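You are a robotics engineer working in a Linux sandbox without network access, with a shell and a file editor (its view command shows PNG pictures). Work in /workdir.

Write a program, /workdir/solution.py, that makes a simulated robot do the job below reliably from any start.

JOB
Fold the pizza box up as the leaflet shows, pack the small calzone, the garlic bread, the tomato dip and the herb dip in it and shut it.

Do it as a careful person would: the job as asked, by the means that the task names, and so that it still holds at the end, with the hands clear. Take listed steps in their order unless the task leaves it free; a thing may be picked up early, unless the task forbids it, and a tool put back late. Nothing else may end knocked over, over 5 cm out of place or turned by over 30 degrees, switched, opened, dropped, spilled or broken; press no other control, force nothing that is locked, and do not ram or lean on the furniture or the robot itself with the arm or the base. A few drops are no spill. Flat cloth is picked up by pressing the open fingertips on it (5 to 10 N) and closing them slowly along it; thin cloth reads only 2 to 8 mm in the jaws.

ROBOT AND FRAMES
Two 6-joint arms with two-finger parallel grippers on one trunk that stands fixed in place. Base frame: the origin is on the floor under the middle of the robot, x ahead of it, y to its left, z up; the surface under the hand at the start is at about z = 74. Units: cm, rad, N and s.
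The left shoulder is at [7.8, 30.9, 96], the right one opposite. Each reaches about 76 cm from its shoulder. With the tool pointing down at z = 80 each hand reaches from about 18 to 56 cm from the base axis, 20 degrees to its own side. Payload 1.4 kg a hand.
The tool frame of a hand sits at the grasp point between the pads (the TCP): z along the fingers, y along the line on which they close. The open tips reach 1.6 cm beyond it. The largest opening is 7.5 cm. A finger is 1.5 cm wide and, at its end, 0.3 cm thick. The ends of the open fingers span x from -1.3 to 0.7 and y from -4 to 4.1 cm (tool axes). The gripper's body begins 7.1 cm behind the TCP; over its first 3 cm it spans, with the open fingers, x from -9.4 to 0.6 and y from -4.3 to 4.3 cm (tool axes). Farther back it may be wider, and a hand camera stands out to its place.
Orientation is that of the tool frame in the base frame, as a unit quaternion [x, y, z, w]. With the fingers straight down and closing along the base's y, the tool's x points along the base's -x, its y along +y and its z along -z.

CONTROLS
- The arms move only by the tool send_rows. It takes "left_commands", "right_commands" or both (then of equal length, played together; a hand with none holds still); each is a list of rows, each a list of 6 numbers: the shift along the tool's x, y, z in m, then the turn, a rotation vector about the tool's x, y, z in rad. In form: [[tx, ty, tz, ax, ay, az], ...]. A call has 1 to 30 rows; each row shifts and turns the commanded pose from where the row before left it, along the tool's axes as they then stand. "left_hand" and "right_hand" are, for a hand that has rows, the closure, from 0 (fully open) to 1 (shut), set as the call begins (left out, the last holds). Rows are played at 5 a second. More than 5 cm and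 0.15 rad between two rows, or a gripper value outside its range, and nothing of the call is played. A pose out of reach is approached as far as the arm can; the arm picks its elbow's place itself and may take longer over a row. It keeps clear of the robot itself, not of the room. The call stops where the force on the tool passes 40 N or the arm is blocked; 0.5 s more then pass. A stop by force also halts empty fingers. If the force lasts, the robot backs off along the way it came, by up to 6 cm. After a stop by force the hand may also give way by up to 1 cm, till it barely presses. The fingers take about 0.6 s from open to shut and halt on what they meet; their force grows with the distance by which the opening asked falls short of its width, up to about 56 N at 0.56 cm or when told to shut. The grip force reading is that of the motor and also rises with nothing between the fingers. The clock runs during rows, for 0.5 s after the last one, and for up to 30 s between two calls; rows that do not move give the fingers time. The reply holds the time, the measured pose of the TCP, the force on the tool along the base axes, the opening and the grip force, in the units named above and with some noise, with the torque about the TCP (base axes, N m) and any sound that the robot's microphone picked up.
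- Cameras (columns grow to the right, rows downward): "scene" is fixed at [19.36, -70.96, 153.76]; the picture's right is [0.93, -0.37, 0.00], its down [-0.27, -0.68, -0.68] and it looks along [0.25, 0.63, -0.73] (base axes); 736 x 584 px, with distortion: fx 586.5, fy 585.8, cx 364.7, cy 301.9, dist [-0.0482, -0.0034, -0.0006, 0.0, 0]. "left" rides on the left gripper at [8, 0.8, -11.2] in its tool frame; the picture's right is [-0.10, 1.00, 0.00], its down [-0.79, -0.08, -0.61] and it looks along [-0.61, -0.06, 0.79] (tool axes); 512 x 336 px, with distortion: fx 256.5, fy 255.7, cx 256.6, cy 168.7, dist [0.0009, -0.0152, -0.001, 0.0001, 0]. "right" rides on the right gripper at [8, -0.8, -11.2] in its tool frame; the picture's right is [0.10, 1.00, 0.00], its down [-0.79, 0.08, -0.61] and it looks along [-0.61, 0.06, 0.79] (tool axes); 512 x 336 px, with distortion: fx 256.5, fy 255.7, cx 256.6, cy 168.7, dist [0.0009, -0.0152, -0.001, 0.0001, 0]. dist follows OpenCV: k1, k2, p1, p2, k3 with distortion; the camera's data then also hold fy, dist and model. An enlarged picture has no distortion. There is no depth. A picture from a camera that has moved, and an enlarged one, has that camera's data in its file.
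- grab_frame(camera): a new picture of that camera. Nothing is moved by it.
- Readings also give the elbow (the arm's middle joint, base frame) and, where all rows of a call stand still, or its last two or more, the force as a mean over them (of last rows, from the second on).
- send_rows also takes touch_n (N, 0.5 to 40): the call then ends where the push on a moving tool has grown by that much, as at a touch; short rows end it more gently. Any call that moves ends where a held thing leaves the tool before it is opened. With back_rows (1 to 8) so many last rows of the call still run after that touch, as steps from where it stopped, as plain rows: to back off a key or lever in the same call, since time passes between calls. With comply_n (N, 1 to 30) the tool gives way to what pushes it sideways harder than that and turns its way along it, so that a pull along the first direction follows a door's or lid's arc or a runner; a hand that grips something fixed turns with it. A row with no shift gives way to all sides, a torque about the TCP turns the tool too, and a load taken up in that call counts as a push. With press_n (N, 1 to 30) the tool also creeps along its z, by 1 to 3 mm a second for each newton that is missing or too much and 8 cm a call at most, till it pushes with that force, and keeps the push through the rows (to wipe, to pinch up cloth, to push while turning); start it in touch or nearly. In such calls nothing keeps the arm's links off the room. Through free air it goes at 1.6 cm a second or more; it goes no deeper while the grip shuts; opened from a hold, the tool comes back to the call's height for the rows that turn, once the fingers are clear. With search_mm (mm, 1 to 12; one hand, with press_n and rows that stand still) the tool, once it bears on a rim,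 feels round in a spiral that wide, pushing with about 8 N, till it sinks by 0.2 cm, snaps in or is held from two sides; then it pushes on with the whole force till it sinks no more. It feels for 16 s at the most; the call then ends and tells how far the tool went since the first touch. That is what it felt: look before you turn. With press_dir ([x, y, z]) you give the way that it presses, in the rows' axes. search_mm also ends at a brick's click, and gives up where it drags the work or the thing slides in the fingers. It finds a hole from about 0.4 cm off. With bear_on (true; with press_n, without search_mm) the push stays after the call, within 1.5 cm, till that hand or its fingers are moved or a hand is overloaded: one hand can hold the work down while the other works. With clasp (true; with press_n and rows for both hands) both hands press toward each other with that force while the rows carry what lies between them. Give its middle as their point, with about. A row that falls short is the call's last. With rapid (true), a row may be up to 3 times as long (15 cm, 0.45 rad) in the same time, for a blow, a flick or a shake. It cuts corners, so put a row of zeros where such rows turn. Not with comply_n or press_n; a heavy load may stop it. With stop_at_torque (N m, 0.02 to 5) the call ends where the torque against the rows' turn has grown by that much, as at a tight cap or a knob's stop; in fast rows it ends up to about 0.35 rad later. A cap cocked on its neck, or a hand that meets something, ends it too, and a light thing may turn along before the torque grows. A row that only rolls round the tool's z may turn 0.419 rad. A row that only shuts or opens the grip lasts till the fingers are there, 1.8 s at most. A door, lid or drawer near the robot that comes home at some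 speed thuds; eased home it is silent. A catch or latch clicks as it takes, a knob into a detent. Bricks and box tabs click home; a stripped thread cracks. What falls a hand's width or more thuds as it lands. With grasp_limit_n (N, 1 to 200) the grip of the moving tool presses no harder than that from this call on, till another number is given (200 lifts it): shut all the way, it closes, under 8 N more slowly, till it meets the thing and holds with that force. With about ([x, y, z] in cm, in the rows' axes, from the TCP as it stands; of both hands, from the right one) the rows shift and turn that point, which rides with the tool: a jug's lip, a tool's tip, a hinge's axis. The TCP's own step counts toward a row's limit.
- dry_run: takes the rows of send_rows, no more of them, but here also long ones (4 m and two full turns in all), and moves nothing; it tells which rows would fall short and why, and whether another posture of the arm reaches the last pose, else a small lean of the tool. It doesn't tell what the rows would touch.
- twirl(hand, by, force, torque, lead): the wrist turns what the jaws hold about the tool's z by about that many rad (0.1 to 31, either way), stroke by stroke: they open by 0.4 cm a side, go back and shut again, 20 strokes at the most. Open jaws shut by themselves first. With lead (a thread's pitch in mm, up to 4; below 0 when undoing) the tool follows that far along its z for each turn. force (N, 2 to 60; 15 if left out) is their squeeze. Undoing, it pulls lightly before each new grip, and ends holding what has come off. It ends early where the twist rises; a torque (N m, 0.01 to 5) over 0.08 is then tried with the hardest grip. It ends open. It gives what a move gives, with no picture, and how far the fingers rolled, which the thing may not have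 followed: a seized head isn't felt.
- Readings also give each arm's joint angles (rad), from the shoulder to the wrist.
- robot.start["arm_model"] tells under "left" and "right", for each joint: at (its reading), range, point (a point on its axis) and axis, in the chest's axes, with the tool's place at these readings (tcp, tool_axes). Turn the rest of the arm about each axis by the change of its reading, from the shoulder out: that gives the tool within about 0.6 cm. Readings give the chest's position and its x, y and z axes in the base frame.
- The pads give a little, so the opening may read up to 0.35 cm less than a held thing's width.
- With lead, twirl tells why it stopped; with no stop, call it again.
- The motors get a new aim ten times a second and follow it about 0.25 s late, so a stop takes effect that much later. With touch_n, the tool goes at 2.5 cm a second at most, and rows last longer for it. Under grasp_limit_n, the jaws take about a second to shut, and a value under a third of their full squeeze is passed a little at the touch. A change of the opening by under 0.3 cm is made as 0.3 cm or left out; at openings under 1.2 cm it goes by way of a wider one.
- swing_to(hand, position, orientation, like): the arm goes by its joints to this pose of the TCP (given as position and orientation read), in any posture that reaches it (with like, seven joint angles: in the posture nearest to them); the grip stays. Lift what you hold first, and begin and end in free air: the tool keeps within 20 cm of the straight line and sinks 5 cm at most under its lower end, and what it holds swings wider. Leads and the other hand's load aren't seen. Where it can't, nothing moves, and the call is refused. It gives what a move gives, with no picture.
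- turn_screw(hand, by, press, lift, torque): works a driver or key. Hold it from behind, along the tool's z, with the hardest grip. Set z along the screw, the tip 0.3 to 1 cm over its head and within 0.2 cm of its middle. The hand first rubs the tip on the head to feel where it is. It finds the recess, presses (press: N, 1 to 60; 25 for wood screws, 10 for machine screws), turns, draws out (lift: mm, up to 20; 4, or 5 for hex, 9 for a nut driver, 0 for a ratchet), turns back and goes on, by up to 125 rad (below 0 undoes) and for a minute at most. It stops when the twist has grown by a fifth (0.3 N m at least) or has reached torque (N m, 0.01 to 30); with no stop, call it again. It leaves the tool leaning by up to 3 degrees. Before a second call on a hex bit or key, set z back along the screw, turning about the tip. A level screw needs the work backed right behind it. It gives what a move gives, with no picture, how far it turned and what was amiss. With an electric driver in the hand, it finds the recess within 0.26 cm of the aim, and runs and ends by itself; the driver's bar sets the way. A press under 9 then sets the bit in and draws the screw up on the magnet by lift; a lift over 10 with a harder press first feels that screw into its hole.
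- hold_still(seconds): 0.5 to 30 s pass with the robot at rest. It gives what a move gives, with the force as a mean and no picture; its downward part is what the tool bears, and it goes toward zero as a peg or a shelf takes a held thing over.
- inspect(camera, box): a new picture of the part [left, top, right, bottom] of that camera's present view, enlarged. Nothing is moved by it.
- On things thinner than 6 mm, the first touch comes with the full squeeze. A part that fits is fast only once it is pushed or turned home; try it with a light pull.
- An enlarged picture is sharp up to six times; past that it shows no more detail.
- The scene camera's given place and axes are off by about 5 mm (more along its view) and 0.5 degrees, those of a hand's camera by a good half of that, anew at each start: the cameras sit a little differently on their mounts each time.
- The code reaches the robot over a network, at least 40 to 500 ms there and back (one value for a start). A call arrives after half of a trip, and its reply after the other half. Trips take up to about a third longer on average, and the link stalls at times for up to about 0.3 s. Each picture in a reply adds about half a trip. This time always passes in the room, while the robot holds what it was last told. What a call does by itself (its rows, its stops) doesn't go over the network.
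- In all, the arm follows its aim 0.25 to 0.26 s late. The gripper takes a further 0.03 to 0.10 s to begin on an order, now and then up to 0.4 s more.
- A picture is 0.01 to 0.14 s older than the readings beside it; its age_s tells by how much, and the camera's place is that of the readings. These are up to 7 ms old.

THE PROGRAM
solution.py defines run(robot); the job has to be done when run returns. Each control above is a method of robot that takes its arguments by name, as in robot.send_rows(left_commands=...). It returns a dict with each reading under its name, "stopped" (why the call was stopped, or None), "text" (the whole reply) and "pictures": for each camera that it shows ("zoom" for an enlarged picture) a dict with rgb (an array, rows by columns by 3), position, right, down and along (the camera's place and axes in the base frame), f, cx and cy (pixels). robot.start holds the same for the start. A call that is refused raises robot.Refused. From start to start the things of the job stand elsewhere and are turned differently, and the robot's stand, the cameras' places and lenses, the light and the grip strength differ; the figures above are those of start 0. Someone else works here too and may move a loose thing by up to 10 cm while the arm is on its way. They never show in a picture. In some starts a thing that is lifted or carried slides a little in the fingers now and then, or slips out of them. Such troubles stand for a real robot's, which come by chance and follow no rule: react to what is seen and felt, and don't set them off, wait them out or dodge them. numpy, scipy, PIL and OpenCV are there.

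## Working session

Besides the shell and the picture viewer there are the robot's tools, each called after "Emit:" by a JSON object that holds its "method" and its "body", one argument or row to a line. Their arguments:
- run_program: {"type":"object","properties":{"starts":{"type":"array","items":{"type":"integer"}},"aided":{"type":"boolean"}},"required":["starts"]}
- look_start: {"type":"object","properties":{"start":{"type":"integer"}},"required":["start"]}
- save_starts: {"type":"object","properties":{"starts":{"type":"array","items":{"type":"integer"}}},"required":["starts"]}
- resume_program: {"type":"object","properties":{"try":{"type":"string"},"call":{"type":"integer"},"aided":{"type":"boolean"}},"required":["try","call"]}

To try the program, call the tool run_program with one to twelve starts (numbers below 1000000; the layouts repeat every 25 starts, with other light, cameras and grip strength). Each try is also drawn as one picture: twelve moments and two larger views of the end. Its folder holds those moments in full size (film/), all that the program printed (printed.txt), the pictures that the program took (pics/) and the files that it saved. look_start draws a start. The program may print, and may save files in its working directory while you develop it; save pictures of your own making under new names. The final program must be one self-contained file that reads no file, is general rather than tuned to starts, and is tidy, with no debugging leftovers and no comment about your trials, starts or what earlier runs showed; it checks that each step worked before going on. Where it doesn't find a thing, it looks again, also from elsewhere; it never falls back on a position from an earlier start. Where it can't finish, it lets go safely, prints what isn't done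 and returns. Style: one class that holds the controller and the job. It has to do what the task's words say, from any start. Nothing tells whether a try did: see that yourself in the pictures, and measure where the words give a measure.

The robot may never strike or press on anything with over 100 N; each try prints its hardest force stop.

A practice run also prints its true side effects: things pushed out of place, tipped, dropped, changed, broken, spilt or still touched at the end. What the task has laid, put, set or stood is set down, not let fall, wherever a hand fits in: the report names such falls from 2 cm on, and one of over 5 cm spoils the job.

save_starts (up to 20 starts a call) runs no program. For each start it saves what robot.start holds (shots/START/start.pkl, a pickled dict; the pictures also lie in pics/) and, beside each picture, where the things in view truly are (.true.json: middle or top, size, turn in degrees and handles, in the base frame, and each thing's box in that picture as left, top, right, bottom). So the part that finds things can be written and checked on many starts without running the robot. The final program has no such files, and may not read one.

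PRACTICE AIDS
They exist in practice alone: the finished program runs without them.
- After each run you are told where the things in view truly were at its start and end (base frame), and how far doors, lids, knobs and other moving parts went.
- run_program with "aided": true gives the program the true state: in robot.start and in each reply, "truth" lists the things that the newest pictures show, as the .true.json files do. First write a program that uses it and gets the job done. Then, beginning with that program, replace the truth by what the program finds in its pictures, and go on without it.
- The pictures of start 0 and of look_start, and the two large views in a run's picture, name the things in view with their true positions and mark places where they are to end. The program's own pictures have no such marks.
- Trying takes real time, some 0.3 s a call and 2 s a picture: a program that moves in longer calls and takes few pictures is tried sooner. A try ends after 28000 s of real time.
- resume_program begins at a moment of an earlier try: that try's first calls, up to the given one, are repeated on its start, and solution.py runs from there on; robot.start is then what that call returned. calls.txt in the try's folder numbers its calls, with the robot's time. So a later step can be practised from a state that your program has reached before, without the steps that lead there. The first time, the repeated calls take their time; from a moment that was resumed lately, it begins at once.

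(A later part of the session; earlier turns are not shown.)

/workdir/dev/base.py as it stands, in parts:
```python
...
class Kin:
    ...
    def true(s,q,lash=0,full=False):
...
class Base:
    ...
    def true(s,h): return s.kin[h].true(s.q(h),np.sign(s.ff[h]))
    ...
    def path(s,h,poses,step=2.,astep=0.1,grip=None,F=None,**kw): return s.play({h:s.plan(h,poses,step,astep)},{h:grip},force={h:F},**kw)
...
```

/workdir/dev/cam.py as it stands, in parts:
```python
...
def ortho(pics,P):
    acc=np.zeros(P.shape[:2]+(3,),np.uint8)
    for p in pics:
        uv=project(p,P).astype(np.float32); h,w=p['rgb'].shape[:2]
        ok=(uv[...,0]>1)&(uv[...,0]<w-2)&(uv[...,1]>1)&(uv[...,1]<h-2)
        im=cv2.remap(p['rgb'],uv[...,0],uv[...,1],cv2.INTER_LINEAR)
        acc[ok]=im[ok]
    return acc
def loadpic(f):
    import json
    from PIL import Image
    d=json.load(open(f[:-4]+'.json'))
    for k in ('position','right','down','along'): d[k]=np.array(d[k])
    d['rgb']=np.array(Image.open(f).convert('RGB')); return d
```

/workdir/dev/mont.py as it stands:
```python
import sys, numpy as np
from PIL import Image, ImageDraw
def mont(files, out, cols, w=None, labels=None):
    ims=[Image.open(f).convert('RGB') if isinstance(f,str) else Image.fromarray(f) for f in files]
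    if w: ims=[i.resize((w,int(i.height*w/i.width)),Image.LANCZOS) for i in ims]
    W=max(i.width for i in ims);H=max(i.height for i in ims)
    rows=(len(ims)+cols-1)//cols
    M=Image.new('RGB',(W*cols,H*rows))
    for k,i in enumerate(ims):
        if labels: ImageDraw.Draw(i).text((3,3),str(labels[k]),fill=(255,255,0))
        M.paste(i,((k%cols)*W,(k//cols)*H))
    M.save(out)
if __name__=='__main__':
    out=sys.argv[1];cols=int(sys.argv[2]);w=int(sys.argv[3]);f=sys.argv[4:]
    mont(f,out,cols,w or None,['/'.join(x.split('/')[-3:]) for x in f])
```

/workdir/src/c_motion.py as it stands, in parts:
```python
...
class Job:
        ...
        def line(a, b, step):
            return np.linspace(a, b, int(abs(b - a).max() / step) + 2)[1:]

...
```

```bash
cd /workdir && cat src/e_steps.py && cat dev/dev.py dev/begin.py dev/x4.py dev/build.py dev/r.sh dev/off.py
```

```text
    # ------------------------------------------------------------ ways of holding and folding

    def hinge(self, name):
        """The frame of a panel's crease, in the frame of the box."""
        return panel_poses(np.eye(4), self.folds)[PANELS[name].parent] @ PANELS[name].hinge

    @staticmethod
    def press_options(points):
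        """Both open fingertips set down on the card."""
        return [option([shift(x, y, z + .55 * abs(sin(lean))) @ turn(UP, yaw) @ finger_pose(0, lean=lean)
                        for z in (3, CARD)], OPEN, lean ** 2 / 1500)
                for (x, y), yaw, lean in itertools.product(points, range(0, 360, 30), range(-36, 37, 12))]

    def raise_options(self):
        """One finger takes the front end of the blank up by its edge, and the hand closes on it."""
        hinge, length = self.hinge('front'), 10.22
        options = []
        for along, lean, last, roll in itertools.product((-1.5, 1.5), range(-20, 21, 10), (0, 10), (0, 180)):
            low = .55 * abs(sin(lean)) * UP
            outside = vec(along, -length - .6, 0) + low
            way = [outside + 5 * UP, outside] + [polar(along, a, length) + low for a in LIFT]
            poses = [finger_pose(p, 15, lean, roll, GAP) for p in way]
            poses += [finger_pose(polar(along, 75, 7), 12, lean, roll, GAP),
                      finger_pose(polar(along, 90 - last, 3), last, lean, roll, GAP - 2),
                      finger_pose(polar(along, 90 - last, 3), last, lean, roll)]
            options.append(option(hinge @ poses, GAP, lean ** 2 / 300 + (10 - last) / 10))
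        return options

    def crease_options(self, name, places, lift=0, end=143):
        """A panel is taken by its faces and turned about its crease, with the blank tipped by lift."""
        hinge, length, angle = self.hinge(name), PANELS[name].length, self.folds.get(name, 0)
        edge = apply(np.linalg.inv(hinge) @ self.tipped(name, lift) @ hinge, polar(0, angle, length))
        options = []
        for along, tilt, lean, roll in itertools.product(
                places, range(0, 41, 10), range(-45, 46, 15), (0, 180)):
            askew = 90 - tilt - angle - lift
            if -10 < askew < 50 and (tilt or not lift):
                aside = 2.6 * sin(askew) / cos(askew)
                around = finger_pose(edge + along * EX, tilt, lean, roll, aside)
                around = shift(0, 3 * sin(tilt), -3 * cos(tilt)) @ around
                held = finger_pose(polar(along, 90 - tilt, length - 2.6), tilt, lean, roll)
                turned = [turn(EX, 90 - tilt - a) @ held for a in np.linspace(90 - tilt, end, 4)]
                free = turn(EX, 90 - tilt - max(.6 * end, 90 - tilt)) @ held
                options.append(option(hinge @ [around @ shift(0, 0, -4.5 / cos(lean)), around, *turned, free, free @ shift(0, 0, -4.5 / cos(lean))],
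                                      4.0, (askew / 35) ** 2 + (lean / 40) ** 2, tilt=tilt, lean=lean, along=along, lift=lift))
        return options

    def tipped(self, name, angle):
        """The move, in the frame of the box, that lifts a side or wing over the opposite edge."""
        way = np.sign(PANELS[name].hinge[0, 3])
        low = polar(0, self.folds.get('left side' if way > 0 else 'right side', 0) - angle, 4.87)
        return shift(0, 0, max(0, -low[2])) @ turn(EY, -way * angle, (-9.65 * way, 0, 0))

    def flatten_options(self):
        """Shut fingers lay the front down again and keep it there."""
        hinge = self.hinge('front')
        way = ((80, 12), (68, 8.3), (45, 8.3), (22, 8.3), (1, 8.3))
        return [option([hinge @ finger_pose(polar(along, a, r), tilt * (1 - a / 80), lean, roll) for a, r in way],
                       cost=(tilt ** 2 + lean ** 2) / 2000)
                for along, tilt, lean, roll in itertools.product(
                    (-7, 0, 7), (0, 18, 36), (-32, -16, 0, 16, 32), (0, 180, -30, 30, 150, 210))]

    def ear_options(self, name):
        """A fingertip sweeps an ear round into the box."""
        hinge = self.hinge(name)
        points = apply(hinge, [polar(.8 * np.sign(hinge[2, 0]), a, 3.9) for a in EAR_ARC])
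        ahead = vec(*[(0, sin(a), cos(a)) for a in EAR_ARC]) @ hinge[:3, :3].T
        angles = (-30, -15, 0, 15, 30)
        options = []
        for tilt, lean, roll in itertools.product(angles, angles, range(0, 360, 45)):
            hand = finger_pose(np.zeros(3), tilt, lean, roll)
            outline = apply(hand, TIP_OUTLINE) * (1, 1, 0)
            weight = np.exp(3 * ahead @ outline.T)
            way = points - weight @ outline / weight.sum(1)[:, None]
            way = [way[0] + 4 * UP, *way, way[-2] + UP / 2, way[-2] + 4 * UP]
            options.append(option([shift(p) @ hand for p in way], cost=(tilt ** 2 + lean ** 2) / 1200
                                  + (outline @ ahead[-1]).max() / 2))
        return options

    def roll_options(self):
        """One finger rolls the inner wall over the ears while the other backs the front wall."""
        hinge = self.hinge('front')
        options = []
        for along, lean, roll in itertools.product((-2, 0, 2), range(-30, 31, 10), (0, 180)):
            options.append(option([hinge @ finger_pose(vec(along, y, z), tilt, lean, roll, -width)
                                   for y, z, tilt, width, _, _ in ROLL], ROLL[0][3], lean ** 2 / 500))
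        return options

    def choose(self, what, holds, works):
        cost, hold, work = self.best_pair(holds, works)
        if cost > 25:
            raise RuntimeError('the arms cannot get at ' + what)
        return hold, work

    def press(self, way, newtons=16):
        self.travel(way.hand, way.poses[0], way.width)
        self.follow(way.hand, way.poses[1], pace=.7)
        self.push(way.hand, -newtons * UP)

    def lift_off(self, way):
        self.push(way.hand, 0)
        self.follow(way.hand, shift(0, 0, 3) @ self.goal(way.hand))

    # ------------------------------------------------------------ the steps

    def raise_front(self):
        hand = self.front_hand
        points = itertools.product((-3, 0, 3), (0, 4))
        hold, work = self.choose(
            'the front wall',
            self.rate(self.rear_hand, self.press_options(points), self.solids(), self.box),
            self.rate(hand, self.raise_options(), self.solids(FRONT), self.box))
        self.rest(hand)
        self.press(hold)
        inward = self.box[:3, 1]
        over, planted, at_edge = work.poses[:3]
        for attempt in range(4):
            self.travel(hand, over, work.width)
            self.follow(hand, shift(0, 0, .9) @ planted)
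            self.settle(hand)
            for loosening in (True, False):
                self.follow(hand, planted, -3 * UP, pace=.3)
                self.follow(hand, at_edge, 5 * inward - 3 * UP, pace=.15)
                if loosening:
                    self.call('grab_frame', camera=hand)
                    self.follow(hand, [shift(0, 0, z) @ at_edge for z in (1.6, .6)], 5 * inward, pace=.5)
                    self.follow(hand, shift(0, 0, .6) @ planted, 0, pace=.3)
            self.follow(hand, work.poses[3:6], 5 * inward, pace=.8)
            self.note('lifted', hand)
            self.follow(hand, work.poses[6:-1], 2 * inward)
            self.note('upright', hand)
            if self.grip(hand, 0, rows=3) > .1:
                break
            self.push(hand, 0)
            self.folds['front'] = 20
        else:
            raise RuntimeError('the front wall does not come up')
        self.folds['front'] = np.degrees(np.arccos(work.poses[-1, :3, 2] @ inward))
        self.follow(hand, work.poses[-1], 0)
        self.lift_off(hold)
        self.note('pinched', hand)
        self.rest(hold.hand)

    def carry(self, hand, target):
        """Slides the box, which the hand holds by a wall, to another place."""
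        grasp = np.linalg.inv(self.box) @ self.pose(hand)
        self.follow(hand, target @ grasp, 0, pace=1)
        self.settle(hand, .3)
        self.box = target

    def let_go(self, hand, rise):
        self.push(hand, 0)
        self.grip(hand, OPEN)
        self.follow(hand, self.goal(hand) @ shift(0, 0, -rise))

    def crease(self, name, work):
        hand, other = work.hand, OTHER[work.hand]
        if work.lift:
            grasp = np.linalg.inv(self.box) @ self.goal(other)
            tips = self.box @ np.array([self.tipped(name, a) for a in np.linspace(0, work.lift, 12)])
            self.together({other: tips @ grasp})
            self.settle(other, .3)
            self.note('tipped', other, name)
            box, self.box = self.box, tips[-1]
        self.travel(hand, work.poses[0], OPEN)
        if work.lift:
            self.box = box
        self.follow(hand, work.poses[1])
        self.settle(hand, .3)
        self.call('grab_frame', camera=hand)
        self.note('around', hand, name)
        self.grip(hand, 0, rows=3)
        self.note('shut', hand, name)
        if work.lift:
            step = difference(tips[-1] @ np.linalg.inv(self.box) @ work.poses[2], work.poses[1])
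            way = [nudge(tip @ np.linalg.inv(self.box) @ work.poses[2], step * share ** 4)
                   for tip, share in zip(tips, np.linspace(0, 1, len(tips)))]
            self.together({other: tips[::-1] @ grasp, hand: way[::-1]})
        else:
            self.follow(hand, work.poses[2])
        self.note('down', hand, name)
        self.follow(hand, work.poses[3:6], 0 if work.lift else -4 * UP)
        self.note('over', hand, name)
        self.follow(hand, [work.poses[4], work.poses[3], work.poses[6]], 0)
        self.grip(hand, OPEN)
        self.follow(hand, work.poses[7])
        self.note('free', hand, name)

    def fold_ears(self):
        hold = None
        for name in [name for name in PANELS if 'ear' in name]:
            works = self.rate(self.rear_hand, self.ear_options(name), self.solids([name], front=0), self.box)
            cost, work = self.best_beside(works, self.body(self.front_hand)) if hold else (np.inf, None)
            if cost > 5:
                if hold:
                    self.lift_off(hold)
                    self.folds['front'] = 20
                holds = self.rate(self.front_hand, self.flatten_options(), self.solids(FRONT), self.box)
                for way in holds:
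                    way.body.middle = way.body.middle[-1:]
                hold, work = self.choose('the ' + name, holds, works)
                self.rest(self.rear_hand)
                self.travel(hold.hand, hold.poses[0], 0)
                self.follow(hold.hand, hold.poses[1:], pace=1.2)
                self.push(hold.hand, -16 * UP)
                self.folds['front'] = 0
                self.note('flat', hold.hand)
            self.travel(work.hand, work.poses[0], 0)
            self.follow(work.hand, work.poses[1:-2], pace=1.2)
            self.settle(work.hand, .4)
            self.note('ear', work.hand)
            self.follow(work.hand, work.poses[-2:])
            self.folds[name] = 80
        self.lift_off(hold)
        self.folds['front'] = 20
        self.note('off', hold.hand)

    def roll_front(self):
        hand = self.front_hand
        points = itertools.product((-4, 0, 4), (1, 5))
        hold, work = self.choose(
            'the inner wall',
            self.rate(self.rear_hand, self.press_options(points), self.solids(), self.box),
            self.rate(hand, self.roll_options(), self.solids(FRONT + ('left front ear', 'right front ear')), self.box))
        self.press(hold)
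        self.travel(hand, work.poses[0], work.width)
        forces = [self.box[:3, :3] @ (0, y, z) for *_, y, z in ROLL]
        for width, rows in itertools.groupby(range(1, len(ROLL)), lambda k: ROLL[k][3]):
            rows = list(rows)
            self.follow(hand, work.poses[rows], [forces[k] for k in rows], width, pace=1)
            self.note('roll', hand)
            self.call('grab_frame', camera=hand)
        self.grip(hand, 0, 6, grasp_limit_n=25)
        self.note('squeezed', hand)
        self.lift_off(hold)


import pickle, base64, time, traceback
np.set_printoptions(precision=2, suppress=True, linewidth=200)
TRUE_NAME = {'front wall': 'front', 'wall top': 'top', 'inner wall': 'inner', 'back wall': 'back', 'lid flap': 'flap',
             'left lid wing': 'left wing', 'right lid wing': 'right wing'}
def short(n): return ''.join(w[0] for w in n.split()) if ' ' in n else n[:2]
class Dev(Job):
    def __init__(s, robot):
        s.f = open('log.txt', 'w'); s.pics = []; s.truth = {}; s.marks = {}; s.calls = 0; s.shown = {}; s.done = []
        if STATE:
            s.__dict__.update(pickle.loads(base64.b64decode(STATE))); s.robot = robot; s.shown = {}
        else:
            Job.__init__(s, robot); s.keys = set(robot.start); s.take(robot.start)
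            s.scene = {k: v for k, v in robot.start['pictures']['scene'].items() if k != 'rgb'}
    def P(s, *a): print(*a, file=s.f, flush=True)
    def take(s, r):
        for t in r.get('truth', []):
            n = t['name'].replace('pizza box ', ''); s.truth[TRUE_NAME.get(n, n)] = dict(t, t=s.calls)
        if 'truth' in r: s.tt = s.calls
    def call(s, control, **a):
        r = Job.call(s, control, **a); s.calls += 1; s.take(r)
        if r.get('pictures'): s.pics.append((s.calls, r['pictures'], {h: s.joints(h) for h in HANDS}, dict(s.truth)))
        if control != 'dry_run':
            for k in r:
                if k not in s.keys and not any(w in k for w in ('allow a turn', 'mean force', 'taken', 'times')): s.P('!!', s.calls, k, r[k])
        elif 'fall short' in r['text']: s.P('DRY', r['text'][:400])
        return r
    def mark(s, name):
        s.done.append(name)
        s.marks[name] = pickle.dumps({k: v for k, v in s.__dict__.items() if k not in ('f', 'pics', 'marks', 'robot')})
        s.P('== %s: call %d, %.0f s' % (name, s.calls, s.reading['time_s']))
    def note(s, tag, hand=None, panel=None):
        out = [tag]
        if hand:
            B = np.linalg.inv(s.box); p = apply(B @ s.pose(hand), TIP * UP); g = apply(B @ s.goal(hand), TIP * UP)
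            out += [hand[0], p.round(1), 'e', (p - g).round(1), 'F', (B[:3, :3] @ s.reading[hand + '_wrist_force']).round(0), 'w%.2f' % s.reading[hand + '_grip_width']]
        if panel in s.truth: out.append('z%.1f' % (s.truth[panel]['centre'][2] - 74))
        for n, t in s.truth.items():
            v = '%.0f' % (t['now'] + .01) if 'now' in t else '%s/%.0f/%.0f' % (t['centre'], t['yaw'], t['tilt']) if n == 'pizza box' else '0'
            v = '0' if v == '-0' else v
            if s.shown.get(n, '0') != v: out.append('%s=%s' % (short(n), v)); s.shown[n] = v
        s.P(*[' '.join(str(o).split()) for o in out])
    def choose(s, what, holds, works):
        t = time.time(); h, w = Job.choose(s, what, holds, works)
        s.P('plan', what, len(holds), len(works), 'hold %.1f work %.1f crowd %.2f' % (h.cost, w.cost, crowding(h.body, w.body)))
        return h, w
    def zoom(s, P=(0, 0, 3), size=40):
        p = s.scene; d = apply(s.box, P) - p['position']; z = d @ p['along']
        u = p['f'] * (d @ p['right']) / z + p['cx']; v = p['f'] * (d @ p['down']) / z + p['cy']; w = p['f'] * size / z / 2
        s.call('inspect', camera='scene', box=[int(max(0, u - w)), int(max(0, v - w * .8)), int(min(736, u + w)), int(min(584, v + w * .8))])
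    def true_box(s):
        t = s.truth; c = np.array(t['pizza box']['centre']); now = t['pizza box']['t']
        L = {'left side': (-9.65, 0), 'right side': (9.65, 0), 'front': (0, -10.18), 'back': (0, 10.17)}
        z = sum(complex(*(np.array(t[n]['pivot']) - c)[:2]) * complex(*v).conjugate() for n, v in L.items() if n in t and t[n]['t'] == now)
        return on_table(c[0], c[1], np.degrees(np.angle(z + 100 * np.exp(1j * np.radians(t['pizza box']['yaw'])))))
    def cheat(s, pic=True):
        if pic: s.call('grab_frame', camera='scene')
        s.box = s.true_box()
        for n in PANELS:
            if n in s.truth and s.truth[n]['t'] == s.tt: s.folds[n] = s.truth[n]['now']
    def use_cal(s, CAL):
        for h in HANDS:
            a = s.arms[h]; x = np.array(CAL[h])
            refs = [EX, UP, a.point[2] - a.point[1], a.point[3] - a.point[2], a.axis[3], a.axis[4]]
            for i in range(6):
                ax = a.axis[i]; u = unit(refs[i] - ax * (ax @ refs[i])); F = np.array([u, np.cross(ax, u), ax]).T
                a.flaws[i] = shift(F @ x[6 * i:6 * i + 3]) @ spin(F @ x[6 * i + 3:6 * i + 6], a.point[i])
            a.sag = x[36:40]
def run(robot):
    s = Dev(robot)
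    try:
        for step in STEPS:
            if step.__name__ not in s.done: step(s); s.mark(step.__name__)
    except Exception:
        s.P(traceback.format_exc()[-900:]); s.call('grab_frame', camera='scene'); s.note('end')
    finally:
        pickle.dump(s.marks, open('marks.pkl', 'wb')); pickle.dump(s.pics, open('pics.pkl', 'wb'))
def begin(s):
    s.use_cal(CAL); s.cheat(False); s.front_hand, s.rear_hand = 'right', 'left'; s.table_edge = 25.5
    s.things['leaflet'] = block(on_table(64.4, -7, -3) @ turn(EY, 20), (0, -22, 0), (3, 22, 35))
    for n, size in (('tomato dip', (2.5, 2.5, 3)), ('herb dip', (2.5, 2.5, 3)), ('small calzone', (5.2, 2.7, 4)), ('garlic bread', (5.2, 2.3, 3.4))):
        t = s.truth[n]; s.things[n] = block(on_table(*t['centre'][:2], t['yaw']), (-size[0], -size[1], 0), size)
    s.rest('left'); s.rest('right')
def begin(s):
    s.use_cal(CAL); s.cheat(False); s.front_hand, s.rear_hand = 'right', 'left'; s.table_edge = 25.5
    s.things['leaflet'] = block(on_table(64.4, -7, -3) @ turn(EY, 20), (0, -22, 0), (3, 22, 35))
    for n, size in (('tomato dip', (2.5, 2.5, 3)), ('herb dip', (2.5, 2.5, 3)), ('small calzone', (5.2, 2.7, 4)), ('garlic bread', (5.2, 2.3, 3.4))):
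        t = s.truth[n]; s.things[n] = block(on_table(*t['centre'][:2], t['yaw']), (-size[0], -size[1], 0), size)
    s.rest('left'); s.rest('right')
def front(s):
    s.raise_front(); s.cheat()
    s.carry('right', on_table(39, -9, 10)); s.cheat(); s.note('carried', 'right')
def sides(s):
    for name, lift in (('right side', 40), ('left side', 20)):
        ways = s.rate('left', s.crease_options(name, (-5, 0, 5), lift, 80), s.solids(PANELS), s.box)
        cost, w = s.best_beside(ways, s.body('right')); s.P('---', name, len(ways), cost, w.along, w.tilt, w.lean)
        s.crease(name, w); s.folds[name] = 50; s.rest('left'); s.cheat(); s.note('seen')
def flat(s):
    s.let_go('right', 9); s.cheat(); s.note('let go')
    hold = s.rate('right', s.flatten_options(), s.solids(FRONT), s.box)[0]
    s.travel(hold.hand, hold.poses[0], 0); s.follow(hold.hand, hold.poses[1:], pace=1.2); s.push('right', -8 * UP); s.note('flat', 'right')
    s.lift_off(hold); s.folds['front'] = 15; s.rest('right'); s.cheat(); s.note('seen')
def over(s):
    for name in ('right side', 'left side'):
        ways = sorted([w for h in HANDS for w in s.rate(h, s.crease_options(name, (-5, 0, 5)), s.solids([n for n in PANELS if n.startswith(name[:4])]), s.box)], key=lambda w: w.cost)
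        w = ways[0]; s.P('---', name, len(ways), w.hand, w.cost, w.along, w.tilt, w.lean)
        s.crease(name, w); s.folds[name] = 83; s.rest(w.hand); s.cheat(); s.note('seen')
STEPS = [begin, front, sides, flat, over]
# usage: build.py exp.py [run mark]
import sys,glob,pickle,base64
src=''.join(open(f).read() for f in sorted(glob.glob('/workdir/src/[a-y]_*.py')))
state=''
if len(sys.argv)>2:
    d=glob.glob('/workdir/runs/%s*'%sys.argv[2])[0];m=pickle.load(open(d+'/marks.pkl','rb'))[sys.argv[3]]
    state=base64.b64encode(m).decode();print(d,'call',pickle.loads(m)['calls'])
open('/workdir/solution.py','w').write(src+'\nSTATE=%r\n'%state+open('/workdir/dev/dev.py').read()+open('/workdir/dev/cal_0.py').readline()+open(sys.argv[1]).read())
#!/bin/bash
cd /workdir; d=$(ls -d runs/* | tail -1); grep -v '^ *[~^]*$' $d/log.txt; tail -1 $d/calls.txt; dev/last.sh ${1:-4} ${2:-400} $3 >/dev/null
import glob,pickle,time,sys
exec(''.join(open(f).read() for f in sorted(glob.glob('/workdir/src/[a-y]_*.py'))))
np.set_printoptions(precision=1,suppress=True,linewidth=200)
def job(n=0): return Job(SimpleNamespace(start=pickle.load(open(f'/workdir/shots/{n}/start.pkl','rb'))))
```

View /workdir/start0/pics/000_scene.png

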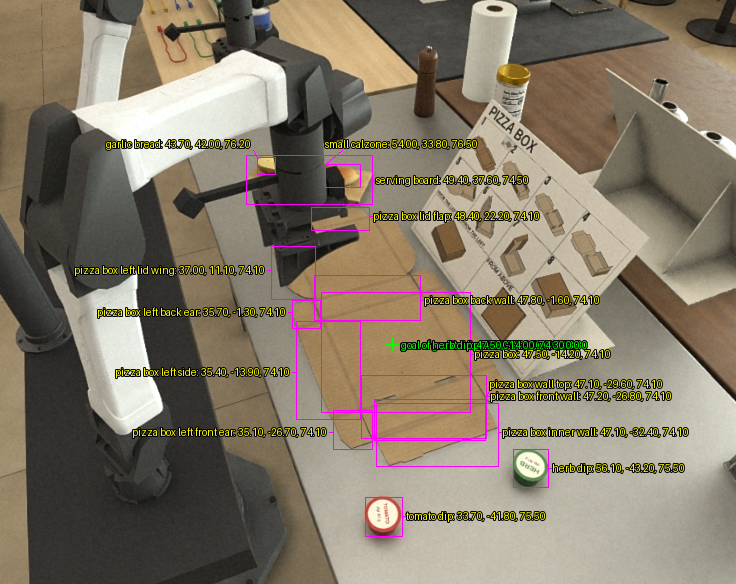

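```bash
cd /workdir && cat runs/030_start0/log.txt; cat dev/last.sh; cat dev/x1.py; ls runs; python3 -c "
import json
t=json.load(open('shots/0/pics/000_scene.true.json'))
print(json.dumps(t)[:5000])"
```

```text
== begin: call 4, 6 s
plan the front wall 25 14 hold 0.9 work 0.0 crowd -0.18
lifted r [ -1.3 -14.5 7.9] e [0.2 1.1 0.5] F [-1. -4. -1.] w5.03 pb=[47.5, -14.2, 74.1]/-1/0 fr=36 to=10 in=9
upright r [-1.3 -9.2 4. ] e [0.2 0. 0.7] F [-0. -3. 2.] w5.03 fr=68 to=5 in=4
pinched r [ -1.3 -10.9 3.8] e [ 0.2 -0.2 0.7] F [-1. -0. 5.] w0.23 fr=80 to=0 in=-1
carried r [ -1.3 -10.8 3.9] e [ 0.1 -0.1 0.1] F [-2. -1. 1.] w0.23 pb=[39.3, -9.1, 74.3]/9/0 fr=79 to=1
== front: call 55, 53 s
--- right side 5 2.318452493838622 5 20 45
tipped r [ -5.5 -10.7 11.3] e [0.2 0.1 0. ] F [-2. 0. 0.] w0.23 z17.1 pb=[36.9, -9.1, 83.2]/10/40 ls=4 ba=-1 li=-1
around l [ 6.3 4.9 15.8] e [-0.8 -0.1 -0.4] F [0. 2. 2.] w7.49 z17.9 pb=[38.4, -9.4, 83.8]/10/42 ls=5 fr=78 li=2 rw=-4
shut l [ 5.9 4.7 16.1] e [-1.2 -0.3 -0.1] F [-1. 3. 2.] w0.31 z18.4 pb=[38.2, -9.6, 83.7]/11/42 ls=6 fr=79 li=0 rs=26 rw=-1
down l [9.9 5.3 1.4] e [-0.6 0.3 -0.9] F [-1. 3. 1.] w0.20 z3.2 pb=[39.9, -9.0, 74.6]/12/2 ls=2 fr=80 ba=1 li=-1 rfe=-15 rs=67
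over l [9.2 5.5 1.1] e [-0.8 0.5 -1.3] F [ 5. -1. 0.] w0.20 z2.8 pb=[39.3, -8.7, 74.4]/12/1 ls=1 fr=78 li=0 rfe=-29 rs=76 rw=0
free l [10.4 8.3 5.4] e [-1.6 -1.2 -1.1] F [ 0. -1. -1.] w7.49 z2.9 pb=[40.6, -8.4, 74.7]/12/2 ba=0 rfe=-11 rs=44
seen pb=[40.6, -8.3, 74.7]/12/2 lbe=1 rs=38
--- left side 10 2.6938765952163237 0 20 -30
tipped r [ -0.7 -11.2 7.4] e [ 0.6 0. -0.6] F [-4. -0. 0.] w0.23 z8.0 pb=[40.5, -8.8, 77.7]/10/20 fr=81 ba=3 lw=1 li=2 rfe=-1
around l [-10.5 0.1 6. ] e [ 0. 0.1 -0.2] F [-0. 0. -1.] w7.49 z7.9 pb=[39.9, -9.3, 77.7]/11/21 ls=-1 fr=80 ba=5 rfe=-2
shut l [-9.8 -0.8 7.3] e [ 0.8 -0.8 1.2] F [0. 1. 2.] w0.20 z8.8 pb=[40.4, -9.7, 77.4]/11/19 ls=49 fr=81 ba=6 rfe=-4
down l [-11.5 0.4 1.6] e [-1.1 0.4 -0.7] F [-3. 3. 2.] w0.20 z3.3 pb=[39.1, -9.2, 74.8]/9/2 ls=71 lfe=-22 fr=82 ba=-2 rfe=-2
over l [-11. 0.4 1.6] e [-0.9 0.4 -0.7] F [-3. 3. -1.] w0.20 z3.3 pb=[39.4, -9.0, 74.9]/9/2 ls=80 lfe=-35 rfe=-3
free l [-11.6 2.4 6.7] e [ 0.3 -0.2 0.2] F [ 1. -2. 1.] w7.49 z2.1 pb=[39.3, -8.9, 74.4]/9/1 ls=41 lfe=-10 fr=78 ba=0 rfe=-6
seen pb=[39.3, -8.8, 74.4]/9/1 ba=1
== sides: call 125, 115 s
let go pb=[39.1, -6.9, 74.4]/9/1 ls=40 lfe=-11 fr=43 in=0 li=0 rw=1
flat r [ -7.8 -18.2 0.2] e [-0.8 0.2 -0.1] F [ 1. 1. 15.] w0.00 pb=[39.0, -7.2, 74.2]/9/0 lfe=-3 fr=0 ba=0 to=0 rfe=-3
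seen lfe=-4 fr=13
== flat: call 145, 132 s
Traceback (most recent call last):
  File "solution.py", line 908, in run
    if step.__name__ not in s.done: step(s); s.mark(step.__name__)
                                    ~~~~^^^
  File "solution.py", line 936, in over
    w = ways[0]; s.P('---', name, len(ways), w.hand, w.cost, w.along, w.tilt, w.lean)
        ~~~~^^^
IndexError: list index out of range

end
#!/bin/bash
# usage: last.sh cols width [glob]
d=$(ls -d /workdir/runs/* | tail -1); echo $d
python3 /workdir/dev/mont.py /workdir/tmp/m.jpg ${1:-4} ${2:-400} $(ls $d/pics/*${3}.png | grep -v /000_)
def begin(s):
    s.use_cal(CAL); s.cheat(False); s.front_hand, s.rear_hand = 'right', 'left'; s.table_edge = 25.5
    s.things['leaflet'] = block(on_table(64.4, -7, -3) @ turn(EY, 20), (0, -22, 0), (3, 22, 35))
    for n, size in (('tomato dip', (2.5, 2.5, 3)), ('herb dip', (2.5, 2.5, 3)), ('small calzone', (5.2, 2.7, 4)), ('garlic bread', (5.2, 2.3, 3.4))):
        t = s.truth[n]; s.things[n] = block(on_table(*t['centre'][:2], t['yaw']), (-size[0], -size[1], 0), size)
    s.rest('left'); s.rest('right')
def front(s):
    s.raise_front(); s.cheat()
def sides(s):
    s.rest('left')
    for name, pose in (('left side', on_table(43, -11, 0)), ('right side', on_table(37, -6, 32))):
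        s.carry('right', pose); s.cheat(); s.note('carried', 'right')
        ways = s.rate('left', s.scoop_options(name, (-2, 0, 2)), s.solids([name]), s.box)
        cost, work = s.best_beside(ways, s.body('right')); s.P(name, len(ways), cost)
        y = apply(np.linalg.inv(s.box) @ work.poses[2], TIP * UP)[1]
        s.scoop(name, 'right', work, shift(0, 0, 2.8 + .25 * (y + 10))); s.cheat(); s.note('seen')
def ears(s):
    s.carry('right', on_table(42, -9, 10)); s.let_go('right', 9); s.cheat(); s.note('let go')
    s.fold_ears(); s.rest('left'); s.rest('right'); s.zoom(); s.cheat(False); s.note('seen')
def front2(s):
    s.raise_front(); s.let_go('right', 9); s.rest('left'); s.rest('right'); s.zoom(); s.cheat(False); s.note('seen')
def roll(s):
    s.roll_front(); s.let_go('right', 6); s.rest('left'); s.rest('right'); s.zoom(); s.cheat(False); s.note('seen')
STEPS = [begin, front, sides, ears, front2, roll]
003_start0
004_start0
005_start0
005_start25
006_start0
007_start0
008_start0
009_start0
010_start0
011_start0
012_start0
013_start0
014_start0
015_start0
016_start0
017_start0
018_start0
019_start0
020_start0
021_start0
022_start0
023_start0
024_start0
025_start0
026_start0
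027_start0
028_start0
029_start0
030_start0
{"time_s": 0.0, "things": [{"name": "pizza box", "centre": [47.5, -14.2, 74.1], "size": [19.3, 20.3, 0.3], "yaw": -1.0, "tilt": 0, "foot_top_z": [74.0, 74.3], "box": [321, 292, 470, 412]}, {"name": "small calzone", "centre": [54.0, 33.8, 76.5], "size": [10.4, 5.4, 3.0], "yaw": 142.0, "tilt": 0, "foot_top_z": [75.0, 78.0], "box": [325, 164, 360, 187]}, {"name": "pizza box inside", "top": [47.5, -14.0, 74.3], "size": [16.6, 16.6], "yaw": -1.0}, {"name": "garlic bread", "centre": [43.7, 42.0, 76.2], "size": [10.4, 4.5, 2.4], "yaw": 142.0, "tilt": 0, "foot_top_z": [75.0, 77.4], "box": [257, 157, 275, 174]}, {"name": "tomato dip", "centre": [33.7, -41.8, 75.5], "size": [4.8, 4.7, 2.9], "yaw": -107.0, "tilt": 0, "foot_top_z": [74.0, 76.9], "box": [365, 497, 402, 536]}, {"name": "herb dip", "centre": [56.1, -43.2, 75.5], "size": [4.8, 4.7, 2.9], "yaw": 125.0, "tilt": 0, "foot_top_z": [74.0, 76.9], "box": [513, 449, 548, 487]}, {"name": "serving board", "centre": [49.4, 37.6, 74.5], "size": [11.5, 27.0, 1.0], "yaw": 52.0, "tilt": 0, "foot_top_z": [74.0, 75.0], "box": [246, 155, 372, 204]}, {"name": "pizza box left side", "centre": [35.4, -13.9, 74.1], "moves": "turns", "axis": [0.02, 1.0, 0.0], "pivot": [37.9, -14.0, 74.1], "now": 0.0, "shut_open": [90.0, 0.0], "box": [296, 321, 360, 419]}, {"name": "pizza box left front ear", "centre": [35.1, -26.7, 74.1], "handles": [[36.0, -29.0, 74.1]], "moves": "turns", "axis": [-1.0, 0.02, 0.0], "pivot": [35.1, -23.7, 74.1], "now": -0.0, "shut_open": [90.0, 0.0], "box": [333, 410, 372, 449]}, {"name": "pizza box left back ear", "centre": [35.7, -1.3, 74.1], "handles": [[36.7, 0.7, 74.1]], "moves": "turns", "axis": [1.0, -0.02, 0.0], "pivot": [35.6, -4.1, 74.1], "now": 0.0, "shut_open": [90.0, 0.0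], "box": [292, 300, 320, 328]}, {"name": "pizza box lid flap", "centre": [48.4, 22.2, 74.1], "handles": [[48.4, 23.4, 74.1]], "moves": "turns", "axis": [1.0, -0.02, 0.0], "pivot": [48.3, 20.1, 74.1], "now": 0.0, "shut_open": [90.0, 0.0], "box": [311, 207, 369, 230]}, {"name": "pizza box front wall", "centre": [47.2, -26.8, 74.1], "moves": "turns", "axis": [-1.0, 0.02, 0.0], "pivot": [47.3, -24.4, 74.1], "now": -0.0, "shut_open": [90.0, 0.0], "box": [361, 375, 486, 438]}, {"name": "pizza box back wall", "centre": [47.8, -1.6, 74.1], "moves": "turns", "axis": [1.0, -0.02, 0.0], "pivot": [47.7, -4.0, 74.1], "now": -0.0, "shut_open": [90.0, 0.0], "box": [314, 275, 420, 320]}, {"name": "pizza box wall top", "centre": [47.1, -29.6, 74.1], "moves": "turns", "axis": [-1.0, 0.02, 0.0], "pivot": [47.1, -29.3, 74.1], "now": -0.0, "shut_open": [90.0, 0.0], "box": [374, 399, 485, 440]}, {"name": "pizza box inner wall", "centre": [47.1, -32.4, 74.1], "handles": [[47.0, -34.0, 74.1]], "moves": "turns", "axis": [-1.0, 0.02, 0.0], "pivot": [47.1, -29.9, 74.1], "now": 0.0, "shut_open": [90.0, 0.0], "box": [376, 403, 498, 466]}, {"name": "pizza box left lid wing", "centre": [37.0, 11.1, 74.1], "handles": [[35.6, 12.3, 74.1]], "moves": "turns", "axis": [0.02, 1.0, 0.0], "pivot": [38.9, 10.7, 74.1], "now": 0.0, "shut_open": [90.0, 0.0], "box": [271, 246, 315, 299]}]}
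```

View /workdir/runs/030_start0/film.png

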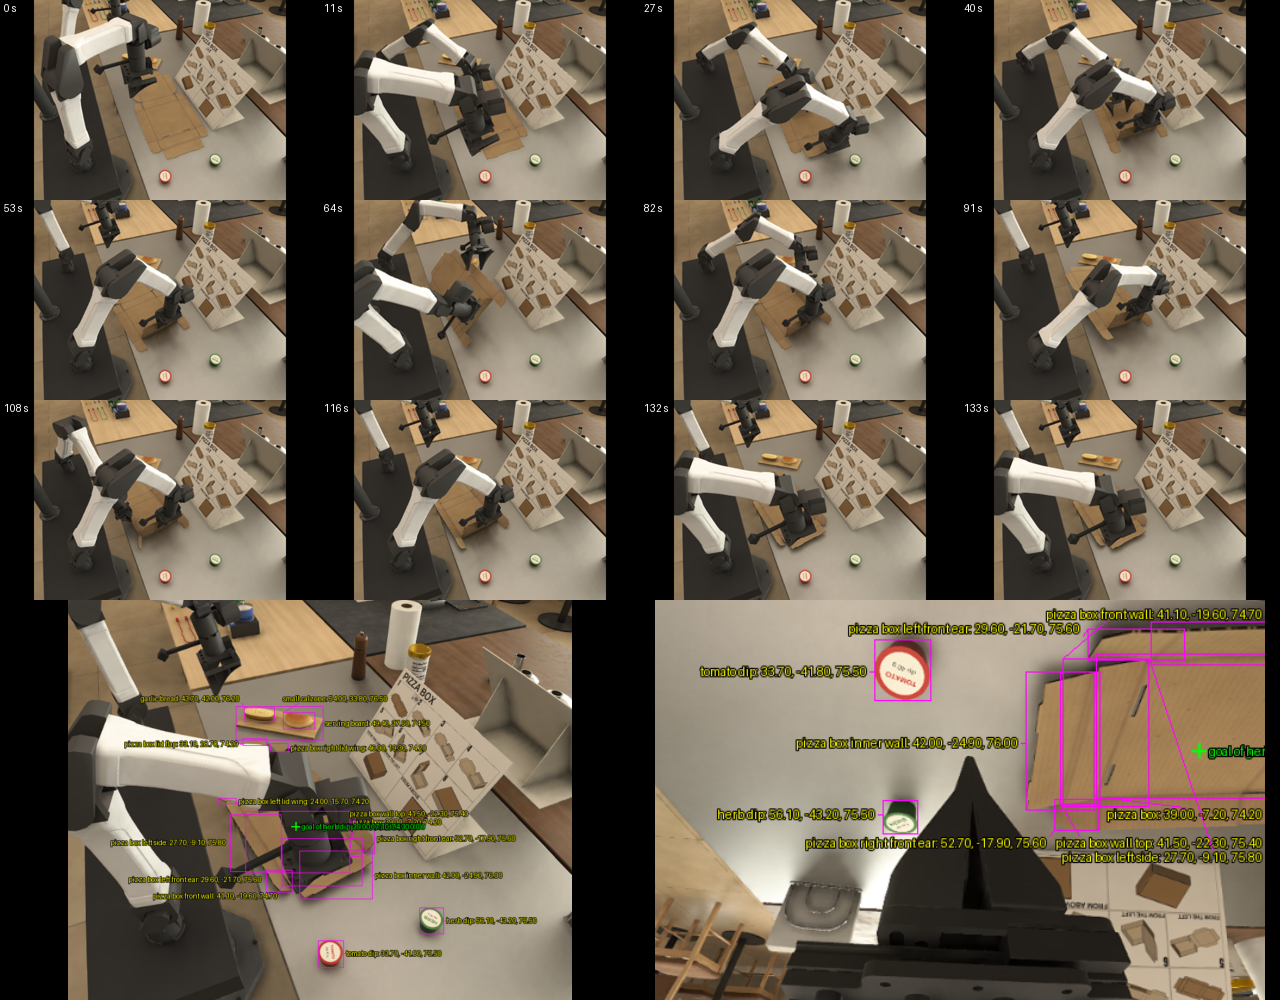

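```bash
cd /workdir && cat dev/cam.py dev/mont.py && ls tmp | head -50 && python3 -c "
import json;p=json.load(open('dev/poses.json'));print(p)"
```

```text
import numpy as np, cv2
def project(p,P):
    d=np.asarray(P,float)-p['position']
    z=d@p['along']; x=d@p['right']/z; y=d@p['down']/z
    if 'dist' in p:
        k1,k2,p1,p2,k3=p['dist']; r2=x*x+y*y
        s=1+k1*r2+k2*r2*r2+k3*r2**3
        x,y=x*s+2*p1*x*y+p2*(r2+2*x*x), y*s+p1*(r2+2*y*y)+2*p2*x*y
    return np.stack([p['f']*x+p['cx'],p.get('fy',p['f'])*y+p['cy']],-1)
def ray(p,uv):
    uv=np.asarray(uv,float).reshape(-1,1,2)
    K=np.array([[p['f'],0,p['cx']],[0,p.get('fy',p['f']),p['cy']],[0,0,1]])
    xy=cv2.undistortPoints(uv,K,np.array(p.get('dist',np.zeros(5)),float)).reshape(-1,2)
    return xy[:,:1]*p['right']+xy[:,1:]*p['down']+p['along']
def on_z(p,uv,z):
    r=ray(p,uv); return p['position']+r*((z-p['position'][2])/r[:,2:])
def ortho(pics,P):
    acc=np.zeros(P.shape[:2]+(3,),np.uint8)
    for p in pics:
        uv=project(p,P).astype(np.float32); h,w=p['rgb'].shape[:2]
        ok=(uv[...,0]>1)&(uv[...,0]<w-2)&(uv[...,1]>1)&(uv[...,1]<h-2)
        im=cv2.remap(p['rgb'],uv[...,0],uv[...,1],cv2.INTER_LINEAR)
        acc[ok]=im[ok]
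    return acc
def loadpic(f):
    import json
    from PIL import Image
    d=json.load(open(f[:-4]+'.json'))
    for k in ('position','right','down','along'): d[k]=np.array(d[k])
    d['rgb']=np.array(Image.open(f).convert('RGB')); return d
import sys, numpy as np
from PIL import Image, ImageDraw
def mont(files, out, cols, w=None, labels=None):
    ims=[Image.open(f).convert('RGB') if isinstance(f,str) else Image.fromarray(f) for f in files]
    if w: ims=[i.resize((w,int(i.height*w/i.width)),Image.LANCZOS) for i in ims]
    W=max(i.width for i in ims);H=max(i.height for i in ims)
    rows=(len(ims)+cols-1)//cols
    M=Image.new('RGB',(W*cols,H*rows))
    for k,i in enumerate(ims):
        if labels: ImageDraw.Draw(i).text((3,3),str(labels[k]),fill=(255,255,0))
        M.paste(i,((k%cols)*W,(k//cols)*H))
    M.save(out)
if __name__=='__main__':
    out=sys.argv[1];cols=int(sys.argv[2]);w=int(sys.argv[3]);f=sys.argv[4:]
    mont(f,out,cols,w or None,['/'.join(x.split('/')[-3:]) for x in f])
a.jpg
blank.jpg
leaf.jpg
m.jpg
{'0': [47.5, -14.2, -0.023976099161612825], '1': [37.4, -19.0, 0.10096460175399066], '2': [39.2, -12.5, 0.42347391307972143], '3': [33.2, -4.2, 0.0029479124746464975], '4': [40.2, -16.0, -0.12220229717255424], '5': [38.5, 6.8, -0.0560810758729286], '6': [31.5, -8.5, -0.02697383615976895], '7': [43.0, -11.2, 0.3376108741724057], '8': [46.2, 8.3, -0.2734390832031104], '9': [44.6, -3.1, 0.42505998722393895], '10': [45.8, -5.3, -0.23444991497645593], '11': [41.2, 2.2, -0.2181669986079869], '12': [47.7, -13.2, 0.2414920026360938], '13': [42.6, -7.0, -0.10932164610209508], '14': [39.1, -3.2, 0.6546443298942243], '15': [48.3, -2.3, 0.2716922643264559], '16': [53.2, 2.7, 0.416486790000409], '17': [40.8, -0.7, 0.5442654845717226], '18': [37.8, -19.1, -0.1267410128500145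], '19': [50.5, -18.0, 0.09445281909746049], '20': [48.6, -20.6, 0.1377305335385106], '21': [39.2, 6.5, 0.0880624739894483], '22': [48.7, 4.6, 2.4793546449397947], '23': [46.5, -8.4, -0.16284387122235916], '24': [43.3, 0.0, 0.16246956383419509]}
```

```bash
cd /workdir && cat > dev/lay.py <<'E'
import sys,json,numpy as np,cv2
sys.path.insert(0,'/workdir/dev')
from cam import *; from mont import mont
S=2.4
ys=np.arange(75,-75,-1/S); xs=np.arange(100,0,-1/S)
P=np.stack([*np.meshgrid(xs,ys,indexing='ij'),np.full((len(xs),len(ys)),74.)],-1)
ims=[]
for n in range(25):
    im=ortho([loadpic(f'/workdir/shots/{n}/pics/000_scene.png')],P)
    for x in range(20,100,20): cv2.line(im,(0,int((100-x)*S)),(8,int((100-x)*S)),(255,255,0)); cv2.line(im,(177,int((100-x)*S)),(183,int((100-x)*S)),(0,255,255))
    ims.append(im)
mont(ims,'/workdir/tmp/a.jpg',5,None,list(range(25)))
E
python3 dev/lay.py; ls shots
```

```text
0
1
10
11
12
13
14
15
16
17
18
19
2
20
21
22
23
24
3
4
5
6
7
8
9
```

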